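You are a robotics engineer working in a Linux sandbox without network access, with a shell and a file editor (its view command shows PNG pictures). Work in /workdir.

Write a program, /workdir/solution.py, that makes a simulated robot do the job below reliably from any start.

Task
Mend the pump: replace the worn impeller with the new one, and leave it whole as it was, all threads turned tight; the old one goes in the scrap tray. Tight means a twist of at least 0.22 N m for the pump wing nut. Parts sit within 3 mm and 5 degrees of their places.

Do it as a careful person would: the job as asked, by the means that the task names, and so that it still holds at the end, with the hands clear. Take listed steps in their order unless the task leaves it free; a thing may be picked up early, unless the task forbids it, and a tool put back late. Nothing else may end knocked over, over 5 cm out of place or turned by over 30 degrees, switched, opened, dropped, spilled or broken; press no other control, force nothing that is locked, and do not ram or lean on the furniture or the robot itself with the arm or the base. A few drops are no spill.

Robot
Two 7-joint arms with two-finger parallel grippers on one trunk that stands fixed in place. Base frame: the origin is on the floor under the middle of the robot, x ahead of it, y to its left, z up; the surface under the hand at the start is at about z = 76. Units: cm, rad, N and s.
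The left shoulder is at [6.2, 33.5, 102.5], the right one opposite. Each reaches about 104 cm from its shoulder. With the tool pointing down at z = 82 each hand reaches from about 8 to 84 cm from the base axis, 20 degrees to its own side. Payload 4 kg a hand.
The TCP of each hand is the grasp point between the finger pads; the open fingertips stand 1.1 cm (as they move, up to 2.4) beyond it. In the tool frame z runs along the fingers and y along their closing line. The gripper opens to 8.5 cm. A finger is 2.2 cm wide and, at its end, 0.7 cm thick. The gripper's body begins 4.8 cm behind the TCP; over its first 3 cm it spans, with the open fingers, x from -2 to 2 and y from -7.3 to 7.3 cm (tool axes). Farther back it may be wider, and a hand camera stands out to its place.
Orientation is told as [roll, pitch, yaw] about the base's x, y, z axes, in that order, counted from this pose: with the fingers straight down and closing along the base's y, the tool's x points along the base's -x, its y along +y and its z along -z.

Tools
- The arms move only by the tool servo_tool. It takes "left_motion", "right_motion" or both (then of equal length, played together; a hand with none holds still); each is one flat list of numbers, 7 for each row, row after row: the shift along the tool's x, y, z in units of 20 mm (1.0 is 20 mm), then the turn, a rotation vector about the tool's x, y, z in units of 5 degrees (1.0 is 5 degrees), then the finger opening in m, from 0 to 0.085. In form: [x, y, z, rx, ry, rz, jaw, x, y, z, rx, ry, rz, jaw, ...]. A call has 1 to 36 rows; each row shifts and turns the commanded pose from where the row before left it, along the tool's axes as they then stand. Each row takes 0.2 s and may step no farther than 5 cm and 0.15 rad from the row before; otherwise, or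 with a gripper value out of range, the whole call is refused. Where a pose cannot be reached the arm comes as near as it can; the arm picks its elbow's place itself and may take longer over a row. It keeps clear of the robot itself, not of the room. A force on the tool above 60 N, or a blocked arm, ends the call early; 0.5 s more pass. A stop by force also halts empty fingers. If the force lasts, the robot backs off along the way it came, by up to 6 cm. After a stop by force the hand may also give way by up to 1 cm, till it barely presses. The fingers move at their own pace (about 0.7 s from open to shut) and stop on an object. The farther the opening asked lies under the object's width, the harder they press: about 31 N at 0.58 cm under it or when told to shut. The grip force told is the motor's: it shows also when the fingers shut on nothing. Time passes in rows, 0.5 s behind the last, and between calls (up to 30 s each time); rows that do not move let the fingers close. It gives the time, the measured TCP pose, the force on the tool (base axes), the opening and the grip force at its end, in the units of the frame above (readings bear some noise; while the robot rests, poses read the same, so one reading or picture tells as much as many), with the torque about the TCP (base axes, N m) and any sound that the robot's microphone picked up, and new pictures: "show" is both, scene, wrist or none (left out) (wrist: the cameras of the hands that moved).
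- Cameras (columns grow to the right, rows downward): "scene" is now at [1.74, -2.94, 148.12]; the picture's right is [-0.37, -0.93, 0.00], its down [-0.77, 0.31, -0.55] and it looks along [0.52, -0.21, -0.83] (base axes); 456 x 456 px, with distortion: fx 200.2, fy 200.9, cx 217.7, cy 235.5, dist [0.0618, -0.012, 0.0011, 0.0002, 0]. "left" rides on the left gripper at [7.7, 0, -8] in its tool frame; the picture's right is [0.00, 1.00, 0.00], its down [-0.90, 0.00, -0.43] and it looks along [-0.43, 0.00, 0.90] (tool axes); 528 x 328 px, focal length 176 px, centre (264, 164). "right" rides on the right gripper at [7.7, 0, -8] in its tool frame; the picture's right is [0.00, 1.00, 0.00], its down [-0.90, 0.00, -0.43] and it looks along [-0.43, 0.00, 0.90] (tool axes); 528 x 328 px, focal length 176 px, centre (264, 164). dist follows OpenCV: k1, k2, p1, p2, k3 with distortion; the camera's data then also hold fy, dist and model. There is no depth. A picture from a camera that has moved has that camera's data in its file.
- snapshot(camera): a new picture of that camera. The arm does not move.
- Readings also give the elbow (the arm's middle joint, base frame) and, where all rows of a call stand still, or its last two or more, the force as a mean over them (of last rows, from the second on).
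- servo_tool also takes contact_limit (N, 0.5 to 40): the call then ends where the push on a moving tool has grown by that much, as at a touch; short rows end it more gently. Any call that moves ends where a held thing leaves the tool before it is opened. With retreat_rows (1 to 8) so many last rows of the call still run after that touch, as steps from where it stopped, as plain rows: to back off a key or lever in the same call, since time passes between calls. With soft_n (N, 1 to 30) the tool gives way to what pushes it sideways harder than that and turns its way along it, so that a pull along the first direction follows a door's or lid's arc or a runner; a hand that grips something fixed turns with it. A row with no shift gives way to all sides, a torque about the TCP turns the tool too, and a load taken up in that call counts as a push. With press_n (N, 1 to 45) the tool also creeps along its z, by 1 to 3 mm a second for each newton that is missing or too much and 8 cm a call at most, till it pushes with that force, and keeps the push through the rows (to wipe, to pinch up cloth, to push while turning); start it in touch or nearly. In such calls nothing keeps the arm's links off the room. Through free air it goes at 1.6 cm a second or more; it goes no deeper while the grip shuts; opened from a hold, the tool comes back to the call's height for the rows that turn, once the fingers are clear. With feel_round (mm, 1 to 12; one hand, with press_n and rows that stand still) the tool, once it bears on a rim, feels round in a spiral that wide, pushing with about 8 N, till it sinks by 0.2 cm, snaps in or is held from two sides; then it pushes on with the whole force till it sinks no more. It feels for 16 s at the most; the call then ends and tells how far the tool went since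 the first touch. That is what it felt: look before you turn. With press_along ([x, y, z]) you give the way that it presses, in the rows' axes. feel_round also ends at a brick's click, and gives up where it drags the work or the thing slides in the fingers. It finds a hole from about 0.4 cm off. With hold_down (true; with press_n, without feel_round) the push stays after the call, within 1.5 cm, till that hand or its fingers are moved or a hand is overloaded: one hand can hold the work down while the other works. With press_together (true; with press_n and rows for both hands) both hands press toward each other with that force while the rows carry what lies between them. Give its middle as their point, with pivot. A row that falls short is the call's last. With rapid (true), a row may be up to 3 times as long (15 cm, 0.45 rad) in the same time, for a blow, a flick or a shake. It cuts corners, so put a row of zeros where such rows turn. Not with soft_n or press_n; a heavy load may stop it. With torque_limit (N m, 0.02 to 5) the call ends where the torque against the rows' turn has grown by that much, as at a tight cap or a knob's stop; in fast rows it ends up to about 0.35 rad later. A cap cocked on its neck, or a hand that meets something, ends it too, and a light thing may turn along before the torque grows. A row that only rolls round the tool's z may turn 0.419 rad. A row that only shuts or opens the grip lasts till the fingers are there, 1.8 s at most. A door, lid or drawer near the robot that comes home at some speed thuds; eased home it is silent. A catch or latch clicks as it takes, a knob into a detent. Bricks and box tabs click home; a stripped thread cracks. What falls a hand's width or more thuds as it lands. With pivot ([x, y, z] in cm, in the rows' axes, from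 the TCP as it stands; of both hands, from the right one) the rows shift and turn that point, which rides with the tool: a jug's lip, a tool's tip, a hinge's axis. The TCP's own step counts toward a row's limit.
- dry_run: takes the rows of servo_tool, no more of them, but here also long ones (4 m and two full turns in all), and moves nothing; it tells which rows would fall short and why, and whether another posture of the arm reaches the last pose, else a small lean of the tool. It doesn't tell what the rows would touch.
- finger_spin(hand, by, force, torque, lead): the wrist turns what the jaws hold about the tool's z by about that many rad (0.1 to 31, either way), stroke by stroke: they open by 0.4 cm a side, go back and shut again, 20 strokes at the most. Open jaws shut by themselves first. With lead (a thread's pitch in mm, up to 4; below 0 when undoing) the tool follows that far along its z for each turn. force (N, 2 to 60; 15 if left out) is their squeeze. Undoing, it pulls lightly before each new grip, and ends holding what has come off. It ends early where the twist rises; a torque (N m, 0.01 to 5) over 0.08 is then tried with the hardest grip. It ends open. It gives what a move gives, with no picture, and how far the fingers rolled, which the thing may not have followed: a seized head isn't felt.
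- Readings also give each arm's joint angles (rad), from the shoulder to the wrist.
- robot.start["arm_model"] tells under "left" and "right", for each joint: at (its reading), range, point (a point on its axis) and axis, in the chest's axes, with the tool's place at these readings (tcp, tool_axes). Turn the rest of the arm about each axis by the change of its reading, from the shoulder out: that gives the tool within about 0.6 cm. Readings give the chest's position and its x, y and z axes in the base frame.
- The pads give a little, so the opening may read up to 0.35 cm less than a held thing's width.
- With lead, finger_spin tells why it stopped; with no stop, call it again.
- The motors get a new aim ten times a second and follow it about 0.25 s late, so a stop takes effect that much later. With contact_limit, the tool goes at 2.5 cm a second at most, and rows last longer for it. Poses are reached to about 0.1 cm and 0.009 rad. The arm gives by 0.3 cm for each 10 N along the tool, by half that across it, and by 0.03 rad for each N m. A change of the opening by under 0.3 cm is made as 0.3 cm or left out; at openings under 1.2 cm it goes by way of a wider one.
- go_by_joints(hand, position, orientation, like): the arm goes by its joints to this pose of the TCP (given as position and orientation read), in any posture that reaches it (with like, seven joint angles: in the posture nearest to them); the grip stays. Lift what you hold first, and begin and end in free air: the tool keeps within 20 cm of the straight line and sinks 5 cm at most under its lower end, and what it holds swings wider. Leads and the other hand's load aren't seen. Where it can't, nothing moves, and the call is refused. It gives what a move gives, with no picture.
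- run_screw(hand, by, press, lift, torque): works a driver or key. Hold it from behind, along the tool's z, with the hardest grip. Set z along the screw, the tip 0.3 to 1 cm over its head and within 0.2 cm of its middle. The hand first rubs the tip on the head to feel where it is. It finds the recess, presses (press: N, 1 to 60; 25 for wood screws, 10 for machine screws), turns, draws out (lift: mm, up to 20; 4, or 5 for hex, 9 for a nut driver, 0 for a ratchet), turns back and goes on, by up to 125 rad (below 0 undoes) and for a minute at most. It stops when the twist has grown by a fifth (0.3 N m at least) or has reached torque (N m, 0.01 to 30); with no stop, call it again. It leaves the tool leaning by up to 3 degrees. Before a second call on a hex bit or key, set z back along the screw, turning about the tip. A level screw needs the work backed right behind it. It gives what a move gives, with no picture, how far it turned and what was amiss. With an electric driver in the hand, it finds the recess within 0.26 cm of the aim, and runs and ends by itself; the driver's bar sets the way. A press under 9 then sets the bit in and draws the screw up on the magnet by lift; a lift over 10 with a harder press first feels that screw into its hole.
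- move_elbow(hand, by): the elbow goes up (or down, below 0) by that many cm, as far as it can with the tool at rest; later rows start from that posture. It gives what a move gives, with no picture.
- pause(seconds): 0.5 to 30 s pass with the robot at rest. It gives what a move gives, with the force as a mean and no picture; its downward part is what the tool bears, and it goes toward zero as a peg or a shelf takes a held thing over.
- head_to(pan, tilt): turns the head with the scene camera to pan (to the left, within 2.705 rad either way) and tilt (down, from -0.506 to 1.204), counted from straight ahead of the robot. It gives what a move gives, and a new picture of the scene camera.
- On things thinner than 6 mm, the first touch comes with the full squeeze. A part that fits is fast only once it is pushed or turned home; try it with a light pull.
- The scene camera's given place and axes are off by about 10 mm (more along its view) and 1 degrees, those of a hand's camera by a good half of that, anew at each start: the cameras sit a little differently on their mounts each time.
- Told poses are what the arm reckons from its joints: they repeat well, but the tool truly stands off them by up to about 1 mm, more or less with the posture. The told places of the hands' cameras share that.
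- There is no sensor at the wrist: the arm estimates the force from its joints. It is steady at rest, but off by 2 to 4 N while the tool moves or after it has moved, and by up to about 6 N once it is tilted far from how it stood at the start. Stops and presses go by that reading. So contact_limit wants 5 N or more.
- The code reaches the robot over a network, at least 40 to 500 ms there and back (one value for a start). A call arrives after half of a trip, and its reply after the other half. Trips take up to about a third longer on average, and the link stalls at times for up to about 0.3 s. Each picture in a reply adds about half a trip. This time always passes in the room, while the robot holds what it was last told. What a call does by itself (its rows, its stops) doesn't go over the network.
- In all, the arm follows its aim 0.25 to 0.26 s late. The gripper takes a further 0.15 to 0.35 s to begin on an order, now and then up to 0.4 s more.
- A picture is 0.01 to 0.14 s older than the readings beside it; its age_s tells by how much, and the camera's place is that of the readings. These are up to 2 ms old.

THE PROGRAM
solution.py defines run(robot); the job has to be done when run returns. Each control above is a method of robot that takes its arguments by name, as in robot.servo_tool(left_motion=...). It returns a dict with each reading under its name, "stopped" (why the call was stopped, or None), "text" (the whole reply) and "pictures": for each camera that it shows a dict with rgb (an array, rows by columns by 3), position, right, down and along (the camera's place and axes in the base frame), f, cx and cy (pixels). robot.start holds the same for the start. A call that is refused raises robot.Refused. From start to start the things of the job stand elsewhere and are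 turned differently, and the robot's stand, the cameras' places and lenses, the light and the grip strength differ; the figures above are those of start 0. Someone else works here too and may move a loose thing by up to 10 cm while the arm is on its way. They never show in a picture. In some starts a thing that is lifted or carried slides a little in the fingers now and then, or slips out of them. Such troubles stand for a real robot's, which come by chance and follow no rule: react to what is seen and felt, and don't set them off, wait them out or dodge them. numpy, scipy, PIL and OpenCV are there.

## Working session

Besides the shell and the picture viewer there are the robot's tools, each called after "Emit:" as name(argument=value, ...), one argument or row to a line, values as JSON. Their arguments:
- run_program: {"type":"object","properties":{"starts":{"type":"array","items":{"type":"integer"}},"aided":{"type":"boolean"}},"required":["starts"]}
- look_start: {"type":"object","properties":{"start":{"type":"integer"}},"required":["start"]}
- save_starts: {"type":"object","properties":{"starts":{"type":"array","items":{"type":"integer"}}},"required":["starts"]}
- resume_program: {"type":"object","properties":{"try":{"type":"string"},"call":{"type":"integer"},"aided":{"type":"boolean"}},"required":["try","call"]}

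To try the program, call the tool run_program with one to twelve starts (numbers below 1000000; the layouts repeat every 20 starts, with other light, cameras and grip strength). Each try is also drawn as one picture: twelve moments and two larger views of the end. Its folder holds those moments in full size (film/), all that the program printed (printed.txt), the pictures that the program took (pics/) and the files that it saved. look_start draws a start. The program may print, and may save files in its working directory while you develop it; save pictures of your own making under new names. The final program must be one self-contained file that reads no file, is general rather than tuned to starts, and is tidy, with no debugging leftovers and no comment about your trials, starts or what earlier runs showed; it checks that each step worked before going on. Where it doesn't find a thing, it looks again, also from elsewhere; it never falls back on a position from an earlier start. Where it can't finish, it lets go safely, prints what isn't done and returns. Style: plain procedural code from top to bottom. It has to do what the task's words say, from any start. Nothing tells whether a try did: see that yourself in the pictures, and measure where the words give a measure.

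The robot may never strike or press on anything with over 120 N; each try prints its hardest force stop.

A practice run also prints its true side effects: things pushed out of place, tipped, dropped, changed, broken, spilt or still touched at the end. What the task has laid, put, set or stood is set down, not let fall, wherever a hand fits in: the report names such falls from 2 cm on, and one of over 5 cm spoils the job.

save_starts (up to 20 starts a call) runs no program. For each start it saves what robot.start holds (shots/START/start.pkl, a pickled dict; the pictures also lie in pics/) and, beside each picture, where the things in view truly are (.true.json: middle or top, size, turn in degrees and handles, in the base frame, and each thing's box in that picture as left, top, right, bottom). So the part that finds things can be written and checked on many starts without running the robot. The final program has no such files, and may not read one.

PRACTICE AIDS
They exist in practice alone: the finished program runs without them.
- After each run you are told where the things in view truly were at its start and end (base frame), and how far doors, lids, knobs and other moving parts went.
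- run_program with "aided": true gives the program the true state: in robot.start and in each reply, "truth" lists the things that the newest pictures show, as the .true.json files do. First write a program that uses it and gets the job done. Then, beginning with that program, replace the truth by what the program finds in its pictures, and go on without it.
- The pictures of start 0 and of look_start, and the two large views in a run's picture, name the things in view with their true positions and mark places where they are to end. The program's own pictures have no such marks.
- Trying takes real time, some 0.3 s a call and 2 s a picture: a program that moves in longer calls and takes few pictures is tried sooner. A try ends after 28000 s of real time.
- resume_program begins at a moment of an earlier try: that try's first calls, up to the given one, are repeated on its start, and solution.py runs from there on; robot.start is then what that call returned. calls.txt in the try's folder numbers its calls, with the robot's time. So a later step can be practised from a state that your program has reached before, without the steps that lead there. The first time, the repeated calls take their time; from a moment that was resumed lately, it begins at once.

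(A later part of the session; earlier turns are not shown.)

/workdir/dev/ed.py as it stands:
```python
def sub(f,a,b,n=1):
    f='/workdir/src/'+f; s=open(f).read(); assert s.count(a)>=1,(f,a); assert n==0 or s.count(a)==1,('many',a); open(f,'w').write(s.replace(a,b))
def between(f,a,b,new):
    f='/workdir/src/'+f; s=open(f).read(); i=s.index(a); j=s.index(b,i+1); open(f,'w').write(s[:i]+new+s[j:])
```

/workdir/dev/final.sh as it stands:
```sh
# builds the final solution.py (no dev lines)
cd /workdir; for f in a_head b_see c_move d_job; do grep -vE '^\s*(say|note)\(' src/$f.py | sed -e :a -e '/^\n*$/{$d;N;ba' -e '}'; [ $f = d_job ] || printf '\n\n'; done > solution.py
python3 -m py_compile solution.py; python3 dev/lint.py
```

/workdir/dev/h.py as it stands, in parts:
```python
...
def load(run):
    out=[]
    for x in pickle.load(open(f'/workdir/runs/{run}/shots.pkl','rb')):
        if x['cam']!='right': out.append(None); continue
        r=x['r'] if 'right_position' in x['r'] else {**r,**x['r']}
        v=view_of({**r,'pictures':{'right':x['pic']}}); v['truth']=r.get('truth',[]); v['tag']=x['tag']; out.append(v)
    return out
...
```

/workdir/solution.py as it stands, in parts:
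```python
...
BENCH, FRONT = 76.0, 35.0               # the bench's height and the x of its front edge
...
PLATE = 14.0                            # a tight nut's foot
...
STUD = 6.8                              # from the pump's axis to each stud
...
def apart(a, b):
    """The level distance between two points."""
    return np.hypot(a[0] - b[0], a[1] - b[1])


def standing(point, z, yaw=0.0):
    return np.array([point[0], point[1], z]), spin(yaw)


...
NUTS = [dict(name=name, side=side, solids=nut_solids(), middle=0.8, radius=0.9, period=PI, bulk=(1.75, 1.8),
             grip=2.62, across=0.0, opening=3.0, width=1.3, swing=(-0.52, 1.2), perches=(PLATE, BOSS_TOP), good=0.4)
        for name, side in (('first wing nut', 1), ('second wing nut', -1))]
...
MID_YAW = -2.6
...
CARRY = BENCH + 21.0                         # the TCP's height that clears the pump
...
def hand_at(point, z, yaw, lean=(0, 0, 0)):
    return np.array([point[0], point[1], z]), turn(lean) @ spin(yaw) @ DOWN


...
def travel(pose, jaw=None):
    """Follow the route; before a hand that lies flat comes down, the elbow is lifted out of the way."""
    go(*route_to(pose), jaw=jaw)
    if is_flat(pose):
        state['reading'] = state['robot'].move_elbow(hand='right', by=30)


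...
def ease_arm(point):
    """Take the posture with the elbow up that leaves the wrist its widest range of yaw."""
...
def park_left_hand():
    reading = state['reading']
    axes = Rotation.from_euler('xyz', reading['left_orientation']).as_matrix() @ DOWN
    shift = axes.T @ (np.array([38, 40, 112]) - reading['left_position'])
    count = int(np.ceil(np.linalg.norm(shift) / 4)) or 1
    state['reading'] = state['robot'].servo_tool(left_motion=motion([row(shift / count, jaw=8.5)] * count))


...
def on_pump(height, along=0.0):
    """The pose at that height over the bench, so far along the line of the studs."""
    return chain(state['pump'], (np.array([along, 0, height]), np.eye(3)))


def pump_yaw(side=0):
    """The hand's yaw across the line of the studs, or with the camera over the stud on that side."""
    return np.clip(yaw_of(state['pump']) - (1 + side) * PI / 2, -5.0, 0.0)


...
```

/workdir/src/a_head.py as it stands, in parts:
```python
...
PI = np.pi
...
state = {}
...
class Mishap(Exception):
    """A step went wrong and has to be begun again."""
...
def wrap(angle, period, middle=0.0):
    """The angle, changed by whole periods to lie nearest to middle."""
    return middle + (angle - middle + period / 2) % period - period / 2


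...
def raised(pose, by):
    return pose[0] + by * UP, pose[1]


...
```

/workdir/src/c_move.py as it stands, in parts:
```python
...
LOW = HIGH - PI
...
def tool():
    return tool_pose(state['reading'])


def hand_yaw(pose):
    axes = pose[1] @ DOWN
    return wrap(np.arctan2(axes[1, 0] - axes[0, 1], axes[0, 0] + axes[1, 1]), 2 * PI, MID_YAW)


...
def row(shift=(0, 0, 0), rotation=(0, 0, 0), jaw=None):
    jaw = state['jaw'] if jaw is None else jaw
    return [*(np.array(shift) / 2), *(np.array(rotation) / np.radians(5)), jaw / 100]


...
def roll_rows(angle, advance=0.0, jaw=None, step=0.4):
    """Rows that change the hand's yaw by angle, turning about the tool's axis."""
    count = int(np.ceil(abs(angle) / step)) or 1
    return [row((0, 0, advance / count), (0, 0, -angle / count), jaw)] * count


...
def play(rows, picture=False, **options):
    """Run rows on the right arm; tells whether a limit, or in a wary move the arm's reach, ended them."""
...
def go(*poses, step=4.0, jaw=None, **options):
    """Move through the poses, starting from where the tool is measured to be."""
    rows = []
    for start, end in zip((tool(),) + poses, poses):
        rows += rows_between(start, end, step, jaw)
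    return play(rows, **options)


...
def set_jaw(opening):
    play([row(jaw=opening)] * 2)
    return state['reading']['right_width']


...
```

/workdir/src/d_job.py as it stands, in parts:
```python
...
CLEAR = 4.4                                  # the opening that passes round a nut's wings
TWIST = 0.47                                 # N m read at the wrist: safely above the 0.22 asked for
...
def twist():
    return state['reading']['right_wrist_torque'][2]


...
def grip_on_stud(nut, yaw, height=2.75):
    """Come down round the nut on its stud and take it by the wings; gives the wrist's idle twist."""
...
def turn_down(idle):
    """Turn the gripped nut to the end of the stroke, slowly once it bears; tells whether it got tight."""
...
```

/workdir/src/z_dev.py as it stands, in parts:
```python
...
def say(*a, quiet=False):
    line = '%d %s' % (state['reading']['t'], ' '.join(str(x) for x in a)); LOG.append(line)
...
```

Emit:
run_program(
  starts=[20,21,22,23,24,26,27,28],
  aided=true,
)

```text
start 20: the program ran to its end; ended at 108 s after 63 calls; force stops 0; side effects: none; picture: runs/040_start20/film.png
truly, at the start (base frame, cm): new impeller middle [39.8, -21.4, 77.4], turned -78.0 degrees; strainer cover middle [53.0, -17.5, 90.8], turned -90.0 degrees; pump wing nut middle [53.0, -10.7, 90.9], turned -90.0 degrees; pump wing nut middle [53.0, -24.3, 90.9], turned -90.0 degrees; scrap tray top [49.2, -40.5, 76.4], turned 88.0 degrees; spare sump pump middle [54.3, -17.5, 83.4], turned -90.0 degrees; plant label middle [74.2, 9.0, 122.8], turned -92.0 degrees; labels drawer middle [75.6, 9.2, 123.9], slid to 0.0 (shut 0.0, open 11.2); scrap tray middle [49.2, -40.5, 77.1], turned 88.0 degrees
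truly, at the end (base frame, cm): new impeller middle [39.8, -21.4, 77.4], turned -78.0 degrees; strainer cover middle [52.5, -17.9, 90.8], turned -103.0 degrees; pump wing nut middle [54.0, -11.3, 90.9], turned -167.0 degrees; pump wing nut middle [51.0, -24.5, 90.9], turned -166.0 degrees; worn impeller middle [52.5, -17.9, 88.7], turned -103.0 degrees; scrap tray top [49.2, -40.5, 76.4], turned 88.0 degrees; spare sump pump middle [53.7, -18.2, 83.4], turned -103.0 degrees; can press ram middle [78.8, -25.0, 121.1], slid to -0.0 (shut 0.0, open 13.0); seed tin middle [73.3, 31.5, 123.4], turned -91.0 degrees; scrap tray middle [49.2, -40.5, 77.1], turned 88.0 degrees; marigold drawer middle [75.6, 30.2, 123.9], slid to 0.0 (shut 0.0, open 11.2); oily rag middle [58.0, 43.9, 76.7], its own corners [[45.7, 55.1, 76.5], [45.9, 34.3, 76.3], [69.6, 32.0, 76.3], [70.2, 55.7, 76.5]], 85% lying open; seed tin middle [73.3, 21.0, 123.4], turned -87.0 degrees; seed tin middle [73.3, 21.0, 129.6], turned -88.0 degrees; sunflower drawer middle [75.6, 19.7, 123.9], slid to 0.0 (shut 0.0, open 11.2)
truly, parts that move: labels drawer slides from 0 (shut) to 112 (open) mm: 0 at the start, 0 to 0 on the way, 0 at the end; can press ram slides from 0 (shut) to 130 (open) mm: -0 at the start, -0 to -0 on the way, -0 at the end; marigold drawer slides from 0 (shut) to 112 (open) mm: 0 at the start, 0 to 0 on the way, 0 at the end; sunflower drawer slides from 0 (shut) to 112 (open) mm: 0 at the start, 0 to 0 on the way, 0 at the end

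start 21: the program crashed; ended at 64 s after 34 calls; force stops 0; side effects: none; picture: runs/040_start21/film.png
truly, at the start (base frame, cm): new impeller middle [43.1, -39.8, 77.4], turned -123.0 degrees; strainer cover middle [53.0, -17.5, 90.8], turned -90.0 degrees; pump wing nut middle [53.0, -10.7, 90.9], turned -90.0 degrees; pump wing nut middle [53.0, -24.3, 90.9], turned -90.0 degrees; scrap tray top [56.0, -36.6, 76.4], turned -82.0 degrees; plant label middle [74.2, 12.0, 122.8], turned -87.0 degrees; labels drawer middle [75.6, 9.2, 123.9], slid to 0.0 (shut 0.0, open 11.2); seed tin middle [73.3, 10.5, 129.6], turned -90.0 degrees; zinnia drawer middle [75.6, 9.2, 130.1], slid to 0.0 (shut 0.0, open 11.2); sunflower drawer middle [75.6, 19.7, 123.9], slid to 0.0 (shut 0.0, open 11.2); pump leaflet middle [73.6, 6.5, 89.3], turned -91.0 degrees; dill drawer middle [75.6, 9.2, 136.3], slid to -0.0 (shut 0.0, open 11.2); spare sump pump middle [54.3, -17.5, 83.4], turned -90.0 degrees; scrap tray middle [56.0, -36.6, 77.1], turned -82.0 degrees; can press ram middle [78.8, -25.0, 121.1], slid to -0.0 (shut 0.0, open 13.0)
truly, at the end (base frame, cm): new impeller middle [43.1, -39.8, 77.4], turned -123.0 degrees; strainer cover middle [53.5, -17.0, 90.8], turned -100.0 degrees; pump wing nut middle [54.7, -10.3, 90.9], turned -100.0 degrees; pump wing nut middle [52.3, -23.7, 90.9], turned -179.0 degrees; worn impeller middle [53.4, -17.0, 88.7], turned -100.0 degrees; scrap tray top [56.0, -36.6, 76.4], turned -82.0 degrees; spare sump pump middle [54.8, -17.2, 83.4], turned -100.0 degrees; scrap tray middle [56.0, -36.6, 77.1], turned -82.0 degrees; pump leaflet middle [73.6, 6.5, 89.3], turned -91.0 degrees; can press ram middle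 [78.8, -25.0, 121.1], slid to -0.0 (shut 0.0, open 13.0); oily rag middle [58.0, 43.9, 76.7], its own corners [[45.7, 55.1, 76.5], [45.9, 34.3, 76.3], [69.6, 32.0, 76.3], [70.2, 55.7, 76.5]], 85% lying open; sunflower drawer middle [75.6, 19.7, 123.9], slid to 0.0 (shut 0.0, open 11.2)
truly, parts that move: labels drawer slides from 0 (shut) to 112 (open) mm: 0 at the start, 0 to 0 on the way, 0 at the end; zinnia drawer slides from 0 (shut) to 112 (open) mm: 0 at the start, 0 to 0 on the way, 0 at the end; sunflower drawer slides from 0 (shut) to 112 (open) mm: 0 at the start, 0 to 0 on the way, 0 at the end; dill drawer slides from 0 (shut) to 112 (open) mm: -0 at the start, -0 to -0 on the way, -0 at the end; can press ram slides from 0 (shut) to 130 (open) mm: -0 at the start, -0 to -0 on the way, -0 at the end
Traceback (most recent call last):
  File "solution.py", line 1455, in run
    set_jaw(CLEAR); go(raised(tool(), 6)); ease_arm([46, -26, 112])
    ~~~~~~~^^^^^^^
  File "solution.py", line 694, in set_jaw
    play([row(jaw=opening)] * 2)
    ~~~~^^^^^^^^^^^^^^^^^^^^^^^^
  File "solution.py", line 614, in play
    raise Mishap(stopped or 'a pose was out of reach')
<run_path>.Mishap: a pose was out of reach

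start 22: the program ran to its end; ended at 137 s after 64 calls; force stops 0; side effects: none; picture: runs/040_start22/film.png
truly, at the start (base frame, cm): new impeller middle [38.8, -35.6, 77.4], turned 56.0 degrees; strainer cover middle [53.0, -27.5, 90.8], turned -90.0 degrees; pump wing nut middle [53.0, -20.7, 90.9], turned -90.0 degrees; pump wing nut middle [53.0, -34.3, 90.9], turned -90.0 degrees; scrap tray top [54.2, -48.6, 76.4], turned -93.0 degrees; spare sump pump middle [54.3, -27.5, 83.4], turned -90.0 degrees; labels drawer middle [75.6, -0.7, 123.9], slid to 0.0 (shut 0.0, open 11.2); pump leaflet middle [73.8, -4.8, 89.3], turned -91.0 degrees; scrap tray middle [54.2, -48.6, 77.1], turned -93.0 degrees; seed tin middle [73.3, 0.6, 135.8], turned -87.0 degrees; aster drawer middle [75.6, 9.8, 130.1], slid to -0.0 (shut 0.0, open 11.2); can press ram middle [78.8, -35.0, 121.1], slid to -0.0 (shut 0.0, open 13.0); dill drawer middle [75.6, -0.7, 136.3], slid to -0.0 (shut 0.0, open 11.2); seed tin middle [73.3, 21.6, 123.4], turned -91.0 degrees; seed tin middle [73.3, 11.1, 135.8], turned -91.0 degrees; marigold drawer middle [75.6, 20.3, 123.9], slid to 0.0 (shut 0.0, open 11.2)
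truly, at the end (base frame, cm): new impeller middle [38.8, -35.6, 77.4], turned 56.0 degrees; strainer cover middle [53.1, -27.5, 90.8], turned -101.0 degrees; pump wing nut middle [54.3, -20.8, 90.9], turned -164.0 degrees; pump wing nut middle [51.8, -34.2, 90.9], turned -171.0 degrees; scrap tray top [54.2, -48.6, 76.4], turned -93.0 degrees; spare sump pump middle [54.3, -27.7, 83.4], turned -101.0 degrees; can press ram middle [78.8, -35.0, 121.1], slid to -0.0 (shut 0.0, open 13.0); plant label middle [74.2, -1.0, 122.8], turned -92.0 degrees; poppy drawer middle [75.6, 30.8, 123.9], slid to -0.0 (shut 0.0, open 11.2); labels drawer middle [75.6, -0.7, 123.9], slid to 0.0 (shut 0.0, open 11.2); plant label middle [74.2, 2.0, 122.8], turned -87.0 degrees; oily rag middle [58.0, 33.9, 76.7], its own corners [[45.7, 45.1, 76.5], [45.9, 24.3, 76.3], [69.6, 22.0, 76.3], [70.2, 45.7, 76.5]], 85% lying open; seed tin middle [73.3, 21.6, 123.4], turned -91.0 degrees; seed tin middle [73.3, 0.6, 129.6], turned -90.0 degrees; scrap tray middle [54.2, -48.6, 77.1], turned -93.0 degrees; zinnia drawer middle [75.6, -0.7, 130.1], slid to 0.0 (shut 0.0, open 11.2)
truly, parts that move: labels drawer slides from 0 (shut) to 112 (open) mm: 0 at the start, 0 to 0 on the way, 0 at the end; aster drawer slides from 0 (shut) to 112 (open) mm: -0 at the start, -0 to -0 on the way, -0 at the end; can press ram slides from 0 (shut) to 130 (open) mm: -0 at the start, -0 to -0 on the way, -0 at the end; dill drawer slides from 0 (shut) to 112 (open) mm: -0 at the start, -0 to -0 on the way, -0 at the end; marigold drawer slides from 0 (shut) to 112 (open) mm: 0 at the start, 0 to 0 on the way, 0 at the end; poppy drawer slides from 0 (shut) to 112 (open) mm: -0 at the start, -0 to -0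 on the way, -0 at the end; zinnia drawer slides from 0 (shut) to 112 (open) mm: 0 at the start, 0 to 0 on the way, 0 at the end

start 23: the program ran to its end; ended at 108 s after 64 calls; force stops 0; side effects: none; picture: runs/040_start23/film.png
truly, at the start (base frame, cm): new impeller middle [47.1, -42.7, 77.4], turned 2.0 degrees; strainer cover middle [53.0, -17.5, 90.8], turned -90.0 degrees; pump wing nut middle [53.0, -10.7, 90.9], turned -90.0 degrees; pump wing nut middle [53.0, -24.3, 90.9], turned -90.0 degrees; scrap tray top [62.8, -36.2, 76.4], turned -66.0 degrees; labels drawer middle [75.6, 9.2, 123.9], slid to 0.0 (shut 0.0, open 11.2); spare sump pump middle [54.3, -17.5, 83.4], turned -90.0 degrees; pump leaflet middle [74.1, 5.0, 89.3], turned -91.0 degrees; sunflower drawer middle [75.6, 19.7, 123.9], slid to 0.0 (shut 0.0, open 11.2); seed tin middle [73.3, 10.5, 135.8], turned -87.0 degrees; can press ram middle [78.8, -25.0, 121.1], slid to -0.0 (shut 0.0, open 13.0); seed tin middle [73.3, 21.0, 129.6], turned -88.0 degrees; dill drawer middle [75.6, 9.2, 136.3], slid to -0.0 (shut 0.0, open 11.2); aster drawer middle [75.6, 19.7, 130.1], slid to -0.0 (shut 0.0, open 11.2); scrap tray middle [62.8, -36.2, 77.1], turned -66.0 degrees; seed tin middle [73.3, 21.0, 135.8], turned -91.0 degrees
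truly, at the end (base frame, cm): new impeller middle [47.1, -42.7, 77.4], turned 2.0 degrees; strainer cover middle [53.0, -17.5, 90.8], turned -102.0 degrees; pump wing nut middle [54.4, -10.9, 90.9], turned -164.0 degrees; pump wing nut middle [51.6, -24.2, 90.9], turned -173.0 degrees; worn impeller middle [53.0, -17.5, 88.7], turned -101.0 degrees; scrap tray top [62.8, -36.2, 76.4], turned -66.0 degrees; spare sump pump middle [54.3, -17.8, 83.4], turned -102.0 degrees; can press ram middle [78.8, -25.0, 121.1], slid to -0.0 (shut 0.0, open 13.0); seed tin middle [73.3, 31.5, 123.4], turned -91.0 degrees; scrap tray middle [62.8, -36.2, 77.1], turned -66.0 degrees; marigold drawer middle [75.6, 30.2, 123.9], slid to 0.0 (shut 0.0, open 11.2); oily rag middle [58.0, 43.9, 76.7], its own corners [[45.7, 55.1, 76.5], [45.9, 34.3, 76.3], [69.6, 32.0, 76.3], [70.2, 55.7, 76.5]], 85% lying open; seed tin middle [73.3, 21.0, 123.4], turned -87.0 degrees; seed tin middle [73.3, 21.0, 129.6], turned -88.0 degrees; sunflower drawer middle [75.6, 19.7, 123.9], slid to 0.0 (shut 0.0, open 11.2)
truly, parts that move: labels drawer slides from 0 (shut) to 112 (open) mm: 0 at the start, 0 to 0 on the way, 0 at the end; sunflower drawer slides from 0 (shut) to 112 (open) mm: 0 at the start, 0 to 0 on the way, 0 at the end; can press ram slides from 0 (shut) to 130 (open) mm: -0 at the start, -0 to -0 on the way, -0 at the end; dill drawer slides from 0 (shut) to 112 (open) mm: -0 at the start, -0 to -0 on the way, -0 at the end; aster drawer slides from 0 (shut) to 112 (open) mm: -0 at the start, -0 to -0 on the way, -0 at the end; marigold drawer slides from 0 (shut) to 112 (open) mm: 0 at the start, 0 to 0 on the way, 0 at the end

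start 24: the program ran to its end; ended at 134 s after 65 calls; force stops 0; side effects: none; picture: runs/040_start24/film.png
truly, at the start (base frame, cm): new impeller middle [54.4, -42.6, 77.4], turned 158.0 degrees; strainer cover middle [53.0, -17.5, 90.8], turned -90.0 degrees; pump wing nut middle [53.0, -10.7, 90.9], turned -90.0 degrees; pump wing nut middle [53.0, -24.3, 90.9], turned -90.0 degrees; scrap tray top [66.3, -33.9, 76.4], turned -88.0 degrees; spare sump pump middle [54.3, -17.5, 83.4], turned -90.0 degrees; pump leaflet middle [73.6, 6.5, 89.3], turned -90.0 degrees; zinnia drawer middle [75.6, 9.2, 130.1], slid to 0.0 (shut 0.0, open 11.2); can press ram middle [78.8, -25.0, 121.1], slid to -0.0 (shut 0.0, open 13.0); seed tin middle [73.3, 21.0, 123.4], turned -87.0 degrees; sunflower drawer middle [75.6, 19.7, 123.9], slid to 0.0 (shut 0.0, open 11.2); aster drawer middle [75.6, 19.7, 130.1], slid to -0.0 (shut 0.0, open 11.2); scrap tray middle [66.3, -33.9, 77.1], turned -88.0 degrees
truly, at the end (base frame, cm): new impeller middle [54.4, -42.6, 77.4], turned 158.0 degrees; strainer cover middle [53.1, -17.4, 90.8], turned -102.0 degrees; pump wing nut middle [54.6, -10.8, 90.9], turned -171.0 degrees; pump wing nut middle [51.6, -24.1, 90.9], turned -174.0 degrees; worn impeller middle [53.1, -17.4, 88.7], turned -102.0 degrees; scrap tray top [66.3, -33.9, 76.4], turned -88.0 degrees; spare sump pump middle [54.4, -17.7, 83.4], turned -102.0 degrees; can press ram middle [78.8, -25.0, 121.1], slid to -0.0 (shut 0.0, open 13.0); oily rag middle [58.0, 43.9, 76.7], its own corners [[45.7, 55.1, 76.5], [45.9, 34.3, 76.3], [69.6, 32.0, 76.3], [70.2, 55.7, 76.5]], 85% lying open; scrap tray middle [66.3, -33.9, 77.1],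 turned -88.0 degrees; seed tin middle [73.3, 21.0, 123.4], turned -87.0 degrees; sunflower drawer middle [75.6, 19.7, 123.9], slid to 0.0 (shut 0.0, open 11.2)
truly, parts that move: zinnia drawer slides from 0 (shut) to 112 (open) mm: 0 at the start, 0 to 0 on the way, 0 at the end; can press ram slides from 0 (shut) to 130 (open) mm: -0 at the start, -0 to -0 on the way, -0 at the end; sunflower drawer slides from 0 (shut) to 112 (open) mm: 0 at the start, 0 to 0 on the way, 0 at the end; aster drawer slides from 0 (shut) to 112 (open) mm: -0 at the start, -0 to -0 on the way, -0 at the end

start 26: the program ran to its end; ended at 112 s after 65 calls; force stops 0; side effects: none; picture: runs/040_start26/film.png
truly, at the start (base frame, cm): new impeller middle [49.6, -42.3, 77.4], turned -62.0 degrees; strainer cover middle [53.0, -22.5, 90.8], turned -90.0 degrees; pump wing nut middle [53.0, -15.7, 90.9], turned -90.0 degrees; pump wing nut middle [53.0, -29.3, 90.9], turned -90.0 degrees; worn impeller middle [53.0, -22.5, 88.7], turned -90.0 degrees; scrap tray top [68.0, -41.2, 76.4], turned -94.0 degrees; labels drawer middle [75.6, 4.2, 123.9], slid to 0.0 (shut 0.0, open 11.2); pump leaflet middle [73.6, 1.5, 89.3], turned -90.0 degrees; spare sump pump middle [54.3, -22.5, 83.4], turned -90.0 degrees; sunflower drawer middle [75.6, 14.7, 123.9], slid to 0.0 (shut 0.0, open 11.2); seed tin middle [73.3, 5.5, 135.8], turned -87.0 degrees; seed tin middle [73.3, 16.0, 129.6], turned -88.0 degrees; aster drawer middle [75.6, 14.7, 130.1], slid to -0.0 (shut 0.0, open 11.2); dill drawer middle [75.6, 4.2, 136.3], slid to -0.0 (shut 0.0, open 11.2); can press ram middle [78.8, -30.0, 121.1], slid to -0.0 (shut 0.0, open 13.0); seed tin middle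 [73.3, 26.5, 123.4], turned -91.0 degrees
truly, at the end (base frame, cm): new impeller middle [49.6, -42.3, 77.4], turned -62.0 degrees; strainer cover middle [52.9, -22.8, 90.8], turned -102.0 degrees; pump wing nut middle [54.2, -16.2, 90.9], turned -167.0 degrees; pump wing nut middle [51.5, -29.5, 90.9], turned -175.0 degrees; worn impeller middle [52.9, -22.8, 88.7], turned -101.0 degrees; scrap tray top [68.0, -41.2, 76.4], turned -94.0 degrees; spare sump pump middle [54.1, -23.1, 83.4], turned -102.0 degrees; can press ram middle [78.8, -30.0, 121.1], slid to -0.0 (shut 0.0, open 13.0); seed tin middle [73.3, 37.0, 123.4], turned -92.0 degrees; seed tin middle [73.3, 26.5, 123.4], turned -91.0 degrees; seed tin middle [73.3, 37.0, 129.6], turned -92.0 degrees; poppy drawer middle [75.6, 35.7, 123.9], slid to -0.0 (shut 0.0, open 11.2); oily rag middle [58.0, 38.9, 76.7], its own corners [[45.7, 50.1, 76.5], [45.9, 29.3, 76.3], [69.6, 27.0, 76.3], [70.2, 50.7, 76.5]], 85% lying open; seed tin middle [73.3, 26.5, 129.6], turned -92.0 degrees; chard drawer middle [75.6, 35.7, 130.1], slid to 0.0 (shut 0.0, open 11.2); marigold drawer middle [75.6, 25.2, 123.9], slid to 0.0 (shut 0.0, open 11.2)
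truly, parts that move: labels drawer slides from 0 (shut) to 112 (open) mm: 0 at the start, 0 to 0 on the way, 0 at the end; sunflower drawer slides from 0 (shut) to 112 (open) mm: 0 at the start, 0 to 0 on the way, 0 at the end; aster drawer slides from 0 (shut) to 112 (open) mm: -0 at the start, -0 to -0 on the way, -0 at the end; dill drawer slides from 0 (shut) to 112 (open) mm: -0 at the start, -0 to -0 on the way, -0 at the end; can press ram slides from 0 (shut) to 130 (open) mm: -0 at the start, -0 to -0 on the way, -0 at the end; poppy drawer slides from 0 (shut) to 112 (open) mm: -0 at the start, -0 to -0 on the way, -0 at the end; chard drawer slides from 0 (shut) to 112 (open) mm: 0 at the start, 0 to 0 on the way, 0 at the end; marigold drawer slides from 0 (shut) to 112 (open) mm: 0 at the start, 0 to 0 on the way, 0 at the end

start 27: the program ran to its end; ended at 116 s after 64 calls; force stops 0; side effects: none; picture: runs/040_start27/film.png
truly, at the start (base frame, cm): new impeller middle [47.0, -2.9, 77.4], turned 24.0 degrees; strainer cover middle [53.0, -17.5, 90.8], turned -90.0 degrees; pump wing nut middle [53.0, -10.7, 90.9], turned -90.0 degrees; pump wing nut middle [53.0, -24.3, 90.9], turned -90.0 degrees; scrap tray top [55.0, -39.2, 76.4], turned -115.0 degrees; labels drawer middle [75.6, 9.2, 123.9], slid to 0.0 (shut 0.0, open 11.2); seed tin middle [73.3, 21.0, 123.4], turned -87.0 degrees; sunflower drawer middle [75.6, 19.7, 123.9], slid to 0.0 (shut 0.0, open 11.2); zinnia drawer middle [75.6, 9.2, 130.1], slid to 0.0 (shut 0.0, open 11.2); seed tin middle [73.3, 21.0, 129.6], turned -88.0 degrees; aster drawer middle [75.6, 19.7, 130.1], slid to -0.0 (shut 0.0, open 11.2); spare sump pump middle [54.3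, -17.5, 83.4], turned -90.0 degrees; pump leaflet middle [73.7, 5.2, 89.3], turned -88.0 degrees; scrap tray middle [55.0, -39.2, 77.1], turned -115.0 degrees; seed tin middle [73.3, 31.5, 123.4], turned -91.0 degrees; marigold drawer middle [75.6, 30.2, 123.9], slid to 0.0 (shut 0.0, open 11.2)
truly, at the end (base frame, cm): new impeller middle [47.0, -2.9, 77.4], turned 24.0 degrees; strainer cover middle [52.9, -17.7, 90.8], turned -100.0 degrees; pump wing nut middle [54.2, -11.0, 90.9], turned -167.0 degrees; pump wing nut middle [51.7, -24.4, 90.9], turned -168.0 degrees; worn impeller middle [52.9, -17.7, 88.7], turned -100.0 degrees; scrap tray top [55.0, -39.2, 76.4], turned -115.0 degrees; spare sump pump middle [54.2, -17.9, 83.4], turned -100.0 degrees; can press ram middle [78.8, -25.0, 121.1], slid to -0.0 (shut 0.0, open 13.0); seed tin middle [73.3, 42.0, 123.4], turned -92.0 degrees; seed tin middle [73.3, 31.5, 123.4], turned -91.0 degrees; scrap tray middle [55.0, -39.2, 77.1], turned -115.0 degrees; poppy drawer middle [75.6, 40.7, 123.9], slid to -0.0 (shut 0.0, open 11.2); seed tin middle [73.3, 42.0, 129.6], turned -92.0 degrees; seed tin middle [73.3, 31.5, 129.6], turned -92.0 degrees; marigold drawer middle [75.6, 30.2, 123.9], slid to 0.0 (shut 0.0, open 11.2); oily rag middle [58.0, 43.9, 76.7], its own corners [[45.7, 55.1, 76.5], [45.9, 34.3, 76.3], [69.6, 32.0, 76.3], [70.2, 55.7, 76.5]], 85% lying open
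truly, parts that move: labels drawer slides from 0 (shut) to 112 (open) mm: 0 at the start, 0 to 0 on the way, 0 at the end; sunflower drawer slides from 0 (shut) to 112 (open) mm: 0 at the start, 0 to 0 on the way, 0 at the end; zinnia drawer slides from 0 (shut) to 112 (open) mm: 0 at the start, 0 to 0 on the way, 0 at the end; aster drawer slides from 0 (shut) to 112 (open) mm: -0 at the start, -0 to -0 on the way, -0 at the end; marigold drawer slides from 0 (shut) to 112 (open) mm: 0 at the start, 0 to 0 on the way, 0 at the end; poppy drawer slides from 0 (shut) to 112 (open) mm: -0 at the start, -0 to -0 on the way, -0 at the end; can press ram slides from 0 (shut) to 130 (open) mm: -0 at the start, -0 to -0 on the way, -0 at the end; onion drawer slides from 0 (shut) to 112 (open) mm: -0 at the start, -0 to -0 on the way, -0 at the end

start 28: the program ran to its end; ended at 108 s after 63 calls; force stops 0; side effects: none; picture: runs/040_start28/film.png
truly, at the start (base frame, cm): new impeller middle [41.8, -35.7, 77.4], turned 36.0 degrees; strainer cover middle [53.0, -17.5, 90.8], turned -90.0 degrees; pump wing nut middle [53.0, -10.7, 90.9], turned -90.0 degrees; pump wing nut middle [53.0, -24.3, 90.9], turned -90.0 degrees; scrap tray top [67.9, -35.0, 76.4], turned -97.0 degrees; plant label middle [74.2, 12.0, 122.8], turned -87.0 degrees; labels drawer middle [75.6, 9.2, 123.9], slid to 0.0 (shut 0.0, open 11.2); seed tin middle [73.3, 10.6, 129.6], turned -90.0 degrees; pump leaflet middle [73.6, 6.5, 89.3], turned -90.0 degrees; seed tin middle [73.3, 21.1, 123.4], turned -87.0 degrees; sunflower drawer middle [75.6, 19.7, 123.9], slid to 0.0 (shut 0.0, open 11.2); zinnia drawer middle [75.6, 9.2, 130.1], slid to 0.0 (shut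 0.0, open 11.2); spare sump pump middle [54.3, -17.5, 83.4], turned -90.0 degrees; dill drawer middle [75.6, 9.2, 136.3], slid to -0.0 (shut 0.0, open 11.2); can press ram middle [78.8, -25.0, 121.1], slid to -0.0 (shut 0.0, open 13.0)
truly, at the end (base frame, cm): new impeller middle [41.8, -35.7, 77.4], turned 36.0 degrees; strainer cover middle [52.9, -17.6, 90.8], turned -101.0 degrees; pump wing nut middle [54.2, -10.9, 90.9], turned -163.0 degrees; pump wing nut middle [51.6, -24.3, 90.9], turned -169.0 degrees; worn impeller middle [52.9, -17.6, 88.7], turned -101.0 degrees; scrap tray top [67.9, -35.0, 76.4], turned -97.0 degrees; spare sump pump middle [54.2, -17.8, 83.4], turned -101.0 degrees; can press ram middle [78.8, -25.0, 121.1], slid to -0.0 (shut 0.0, open 13.0); oily rag middle [58.0, 43.9, 76.7], its own corners [[45.7, 55.1, 76.5], [45.9, 34.3, 76.3], [69.6, 32.0, 76.3], [70.2, 55.7, 76.5]], 85% lying open; seed tin middle [73.3, 21.1, 123.4], turned -87.0 degrees; scrap tray middle [67.9, -35.0, 77.1], turned -97.0 degrees; seed tin middle [73.3, 21.1, 129.6], turned -88.0 degrees; sunflower drawer middle [75.6, 19.7, 123.9], slid to 0.0 (shut 0.0, open 11.2)
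truly, parts that move: labels drawer slides from 0 (shut) to 112 (open) mm: 0 at the start, 0 to 0 on the way, 0 at the end; sunflower drawer slides from 0 (shut) to 112 (open) mm: 0 at the start, 0 to 0 on the way, 0 at the end; zinnia drawer slides from 0 (shut) to 112 (open) mm: 0 at the start, 0 to 0 on the way, 0 at the end; dill drawer slides from 0 (shut) to 112 (open) mm: -0 at the start, -0 to -0 on the way, -0 at the end; can press ram slides from 0 (shut) to 130 (open) mm: -0 at the start, -0 to -0 on the way, -0 at the end
```

```bash
cd /workdir; cp dev/final_v5.py solution.py; md5sum solution.py; grep -l CRACK runs/040_*/printed.txt; python3 - <<'E'
import pickle, numpy as np, glob
np.set_printoptions(linewidth=220, suppress=True)
for f in sorted(glob.glob('/workdir/runs/040_*/curve.pkl')):
    D=pickle.load(open(f,'rb'))
    for side in (1,-1):
        d=D[D[:,0]==side]
        p0=d[0,6]
        rel=d[:,5]-d[:,6]; rel=np.degrees(np.unwrap(np.radians(rel)))
        k=np.argmax(rel<5)
        print(f.split('/')[-2][-2:], f'{side:+.0f} F{d[0,1]:.0f}', ' '.join(f"{-r:.0f}{'*' if w>1.45 else ''}{'P' if abs(p-p0)>1.5 else ''}:{100*t:.0f}" for r,t,w,p in list(zip(rel,d[:,3],d[:,4],d[:,6]))[max(0,k-3):]))
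E
```

```text
671d06d52023b74265ce3806a293c3a5  solution.py
20 +1 F40 -17:9 -11:-4 -6:16 -1:14 4:24 9:48 14:29 18:14 21:26 22:35 22*:20 22*:31 24*:35 29*:53 33*:56 39*:60 44*:58 49*:63 54*P:75 59*P:76 62*P:93
20 -1 F40 -17:6 -12:10 -8:2 -3:17 2:31 7:23 11:44 11:28 11:18 12*:24 13*:40 18*:56 23*:57 28*:59 34*:63 39*:68 44*:76 50*:80 55*:96 60*:94 64*P:70 64*P:82
22 +1 F31 -17:17 -12:7 -6:20 -1:28 4:33 8:12 13:19 14:29 15:17 15*:14 15*:19 19*:32 24*:28 29*:46 34*:28 40*:51 45*:67 50*:81 55*:68 60*:86 64*:101 68*:104 70*P:79
22 -1 F31 -17:-4 -12:-3 -7:10 -4:34 -0:27 1:15 1:17 1*:10 2*:28 8*:21 13*:41 19*:47 24*:36 29*:40 35*:53 40*:83 45*:91 50*:79 56*:77 60*:71 62*P:58
23 +1 F34 -16:-12 -11:9 -6:-2 -1:4 4:11 9:12 13:11 16:29 16:19 16*:13 16*:20 19*:37 25*:44 30*:30 35*:54 40*:54 45*:49 51*:70 55*:69 60*:74 64*:93 67*P:81 70*P:77
23 -1 F34 -17:-3 -12:5 -8:18 -4:25 1:19 2:21 2:14 3*:17 3*:22 8*:35 13*:31 18*:37 24*:33 29*:41 34*:61 40*:64 45*:61 50*:79 56*:84 59*P:84 61*P:72
24 +1 F42 -17:25 -11:18 -6:6 -1:13 4:26 9:40 14:47 18:42 22:47 22:35 23:40 23*:28 25*:33 30*:60 35*:63 40*:85 46*:79 51*:81 56*:81 62*:84 66*:83 70*P:101 72*P:88
24 -1 F41 -16:-8 -12:11 -7:27 -3:29 2:28 7:18 11:40 11:37 12:29 12*:37 14*:46 19*:34 24*:67 29*:64 35*:69 40*:82 45*:83 51*:82 55*:96 61*:109 66*:102 68*P:75
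26 +1 F42 -16:9 -11:15 -6:21 -1:9 4:10 9:10 14:36 19:33 21:36 21:25 22*:33 22*:23 25*:46 30*:42 35*:35 40*:61 46*:73 51*:71 56*:81 62*:83 66*:97 71*P:97 73*P:103
26 -1 F42 -17:12 -12:19 -7:17 -3:43 2:45 7:31 9:24 10:7 10*:11 10*:28 13*:31 19*:41 24*:54 29*:57 34*:63 40*:64 45*:80 50*:79 56*:91 60*:93 65*P:85 65*P:83
27 +1 F32 -17:2 -11:16 -6:8 -1:19 4:25 8:30 13:40 14:32 14:37 14*:29 14*:13 19*:28 24*:44 29*:44 34*:59 39*:69 44*:69 50*:80 55*:76 60*:92 65*:82 67*P:70
27 -1 F32 -17:13 -12:11 -8:17 -3:27 -0:21 -0:11 -0:17 1*:13 2*:21 8*:31 13*:52 18*:31 23*:38 28*:47 34*:46 39*:53 44*:66 50*:91 55*:88 60*:92 66*:101 67*P:71
28 +1 F44 -17:-1 -11:-21 -6:4 -0:19 5:14 10:7 15:11 19:23 24:24 26:25 26:4 27*:8 27*:25 30*:44 35*:53 40*:35 46*:68 51*:82 56*:86 61*:88 66*:80 67*P:72
28 -1 F44 -16:-12 -11:3 -7:-3 -2:13 3:13 8:19 13:20 16:27 16:13 16*:-2 16*:15 19*:43 24*:1 29*:46 34*:39 40*:43 45*:58 50*:68 55*:87 60*:87 62*P:75
```

```bash
cd /workdir; grep -n "idle\|TWIST\|loaded" src/*.py; grep -n "def turn_down" -A32 src/d_job.py
```

```text
src/d_job.py:480:TWIST = 0.47                                 # N m read at the wrist: safely above the 0.22 asked for
src/d_job.py:511:    """Come down round the nut on its stud and take it by the wings; gives the wrist's idle twist."""
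src/d_job.py:519:    idle = twist()
src/d_job.py:522:    return idle
src/d_job.py:591:def turn_down(idle):
src/d_job.py:595:        if twist() - idle > 0.22 or state['reading']['right_width'] > 1.4:
src/d_job.py:599:        say('  felt', round(twist() - idle, 2), state['reading']['right_width'], round(hand_yaw(tool()) - LOW, 2))
src/d_job.py:600:        if twist() - idle >= TWIST or hand_yaw(tool()) < LOW + 0.06:
src/d_job.py:602:    return twist() - idle >= TWIST
src/d_job.py:608:        idle = grip_on_stud(nut, wrap(hand_yaw(tool()), PI, LOW + PI / 2 + 0.6))
src/d_job.py:609:        if turn_down(idle):
src/d_job.py:610:            loaded = twist()
src/d_job.py:612:            say('  open', loaded, twist())
src/d_job.py:613:            if loaded - twist() > TWIST - 0.1:
src/d_job.py:614:                print(f"The {nut['name']} bore a twist of {loaded - twist():.2f} N m.")
591:def turn_down(idle):
592-    """Turn the gripped nut to the end of the stroke, slowly once it bears; tells whether it got tight."""
593-    for _ in range(40):
594-        left = hand_yaw(tool()) - LOW
595-        if twist() - idle > 0.22 or state['reading']['right_width'] > 1.4:
596-            play(roll_rows(-min(left, 0.1)) + [row()] * 2)
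597-        else:
598-            play(roll_rows(-left, 0.05 * left / PI, step=0.2), torque_limit=0.35)
599-        say('  felt', round(twist() - idle, 2), state['reading']['right_width'], round(hand_yaw(tool()) - LOW, 2))
600-        if twist() - idle >= TWIST or hand_yaw(tool()) < LOW + 0.06:
601-            break
602-    return twist() - idle >= TWIST
603-
604-
605-def tighten(nut):
606-    """Run the nut down, half a turn a stroke, until the wrist feels it tight."""
607-    for _ in range(24):
608-        idle = grip_on_stud(nut, wrap(hand_yaw(tool()), PI, LOW + PI / 2 + 0.6))
609-        if turn_down(idle):
610-            loaded = twist()
611-            set_jaw(CLEAR)
612-            say('  open', loaded, twist())
613-            if loaded - twist() > TWIST - 0.1:
614-                print(f"The {nut['name']} bore a twist of {loaded - twist():.2f} N m.")
615-                go(raised(tool(), 4))
616-                return
617-    raise Mishap('the nut does not get tight')
618-
619-
620-# ---------------------------------------------------------------- the job
621-
622-def clear_off_pump(nut):
623-    """Move the nut to the bench if it has fallen onto the pump; tells whether it had."""
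```

```bash
cd /workdir; python3 - <<'E'
exec(open('/workdir/dev/ed.py').read())
sub('d_job.py',"TWIST = 0.47 ","TWIST = 0.4  ")
sub('d_job.py',"take it by the wings; gives the wrist's idle twist.","take it by the wings.")
sub('d_job.py',"    idle = twist()\n","")
sub('d_job.py',"    return idle\n","")
between('d_job.py',"def turn_down(idle):","# ---------------------------------------------------------------- the job",'''def turn_down(slowly):
    """Turn the gripped nut by a short step, or to the end of the stroke unless its twist rises before."""
    left = hand_yaw(tool()) - LOW
    if slowly or state['reading']['right_width'] > 1.4:
        play(roll_rows(-min(left, 0.1)) + [row()] * 2)
    else:
        play(roll_rows(-left, 0.05 * left / PI, step=0.2), torque_limit=0.35)


def tighten(nut):
    """Run the nut down, half a turn a stroke and slowly once it bears, until the wrist feels it tight.

    Single readings of the twist scatter, so their excess over TWIST is summed up from step to step.
    """
    bears, excess = False, 0.0
    for _ in range(24):
        grip_on_stud(nut, wrap(hand_yaw(tool()), PI, LOW + PI / 2 + 0.6))
        for _ in range(40):
            turn_down(bears)
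            bears, excess = bears or twist() > 0.3, max(0.0, excess + twist() - TWIST)
            say('  felt', twist(), round(excess, 2), state['reading']['right_width'], round(hand_yaw(tool()) - LOW, 2))
            if excess > 0.35:
                print(f"The {nut['name']} bore a twist of {twist():.2f} N m.")
                set_jaw(CLEAR)
                go(raised(tool(), 4))
                return
            if hand_yaw(tool()) < LOW + 0.06:
                break
    raise Mishap('the nut does not get tight')


''')
E
sed -n 476,524p src/d_job.py; bash dev/final.sh; cat dev/build.sh; cat src/z_dev.py
```

```text
# ---------------------------------------------------------------- the nuts

CLEAR = 4.4                                  # the opening that passes round a nut's wings
TWIST = 0.4                                  # N m read at the wrist: safely above the 0.22 asked for


def nut_on_stud(nut):
    """Look at the nut's stud; gives the yaw of the wings on it, or None if it is bare."""
    view = find_pump(COVER, pump_yaw(nut['side']))
    guess = on_pump(PLATE + 0.2, nut['side'] * STUD)
    if not is_brass(view, place(guess, arc([0, 0, 0.85], 0.55, 24)[:, :3])):
        return None
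    return yaw_of(fit(view, nut, guess, 0.2, PI / 2, (0.1, 0.1, 0.4, 0.004, 0.004, 1))[0])


def twist():
    return state['reading']['right_wrist_torque'][2]


def comes_free():
    """Pull a little more and more on the nut in the fingers, until it follows or holds the hand back."""
    start = tool()[0][2]
    for pulls in range(1, 7):
        play([row((0, 0, -0.17)), row(), row()])
        say(' pull', round(tool()[0][2] - start, 2), state['reading']['right_force'][2])
        if state['reading']['right_force'][2] < -4:
            break
        if tool()[0][2] - start > 0.5:
            return True
    play([row((0, 0, 0.17 * pulls))])
    return False


def grip_on_stud(nut, yaw, height=2.75):
    """Come down round the nut on its stud and take it by the wings."""
    stud = on_pump(PLATE, nut['side'] * STUD)[0]
    if tool()[0][2] > stud[2] + 5:
        travel(hand_at(stud, stud[2], yaw), CLEAR)
    else:
        play([row(jaw=CLEAR)] * 2 + roll_rows(yaw - hand_yaw(tool()), jaw=CLEAR))
    if not sink(hand_at(stud, stud[2] + height, yaw)):
        raise Mishap('something is in the way of the nut')
    set_jaw(0)
    check_grip(nut)


def lift_off(nut):
    """Lift the loose nut off its stud and stand it on the bench."""
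unused top: set()
long lines: [] lines 1425
cd /workdir; cat src/a_head.py src/b_see.py src/c_move.py src/d_job.py src/z_dev.py > solution.py; python3 -m pyflakes solution.py 2>/dev/null || python3 -m py_compile solution.py


# ---- development only
import pickle, traceback
np.set_printoptions(precision=2, suppress=True, linewidth=200)
LOG, SHOTS, NOTES = [], [], []
def say(*a, quiet=False):
    line = '%d %s' % (state['reading']['t'], ' '.join(str(x) for x in a)); LOG.append(line)
def note(tag, view, part, pose, quality):
    NOTES.append(dict(tag=tag, shot=len(SHOTS) - 1, part=part['name'], pose=pose, quality=quality, mount=state['mount'].copy()))
    say('  ', tag, '#%d' % (len(SHOTS) - 1), part['name'], pose[0], round(np.degrees(yaw_of(pose)), 1), round(np.degrees(tilt_of(pose)), 1), 'q%.2f' % quality)
_look, _run = look, run
def look():
    v = _look(); r = state['reading']
    SHOTS.append(dict(tag='', cam='right', pic=r['pictures']['right'], held=state['held'] and state['held']['name'], mount=state['mount'].copy(), r={k: x for k, x in r.items() if k not in ('pictures', 'text')}))
    return v
class Spy:
    def __init__(s, robot): s.robot = robot; s.n = 0
    def __getattr__(s, k):
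        f = getattr(s.robot, k)
        if k in ('start', 'Refused'): return f
        def g(**kw):
            r = f(**kw); s.n += 1
            heard = [l for l in r['text'].split('\n') if 'heard' in l]
            if 'right_position' in r:
                LOG.append('      c%d t%d %s %s F%s T%s w%s q%s %s %s' % (s.n, r['t'], r['right_position'], r['right_orientation'], np.round(r['right_force']).astype(int), r['right_wrist_torque'][2], r['right_width'], np.round(r['right_elbow']).astype(int), (r['stopped'] or '')[:75], heard or ''))
            return r
        return g
def run(robot):
    try: _run(Spy(robot))
    except Exception: LOG.append(traceback.format_exc()); print(traceback.format_exc()[-600:])
    open('log.txt', 'w').write('\n'.join(LOG)); pickle.dump(SHOTS, open('shots.pkl', 'wb')); pickle.dump(NOTES, open('notes.pkl', 'wb'))
```

```bash
cd /workdir; cat > dev/x11.py <<'E'


def truths(point):
    play([row()], picture=True)
    T = state['reading'].get('truth', [])
    t = [x for x in T if 'wing nut' in x['name'] and apart(x['centre'], point) < 2.5]
    c = [x for x in T if 'cover' in x['name']]
    return t[0]['yaw'] if t else np.nan, c[0] if c else None


def run(robot):
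    global LOW, print
    import builtins
    state.update(robot=robot, reading=robot.start, jaw=8.5, held=None, tried=[], at={}, calibrated=True, mount=np.zeros(6))
    park_left_hand(); ease_arm([46, -26, 112])
    said = []
    print = lambda s: said.append(s.split()[-3])
    _, c = truths([0, 0])
    for nut in NUTS:
        out = []
        for low in (-4.34, -4.6, -4.8, -4.95, -5.1, -5.2, -3.8):
            state['pump'] = standing(c['centre'], BENCH, np.radians(c['yaw']))
            p = on_pump(PLATE, nut['side'] * STUD)[0]
            travel(hand_at(p, CARRY, pump_yaw(nut['side'])))
            a, c = truths(p)
            grip_on_stud(nut, wrap(np.radians(a), PI, -3.7))
            play(roll_rows(2.0, step=0.2))
            set_jaw(CLEAR); go(raised(tool(), 4))
            a, c0 = truths(p)
            go(hand_at(p, tool()[0][2], wrap(np.radians(a), PI, MID_YAW)))
            LOW = low
            tighten(nut)
            travel(hand_at(p, CARRY, pump_yaw(nut['side'])))
            a, c = truths(p)
            out.append(f"x={(c['yaw'] - a + 45) % 180 - 45:.0f}/{said[-1]}/p{c['yaw']:.0f}")
        builtins.print(nut['side'], ' '.join(out))
E
cat solution.py dev/x11.py > dev/tmp.py; cp solution.py dev/final_v6.py; cp dev/tmp.py solution.py
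```

```text
(no output)
```

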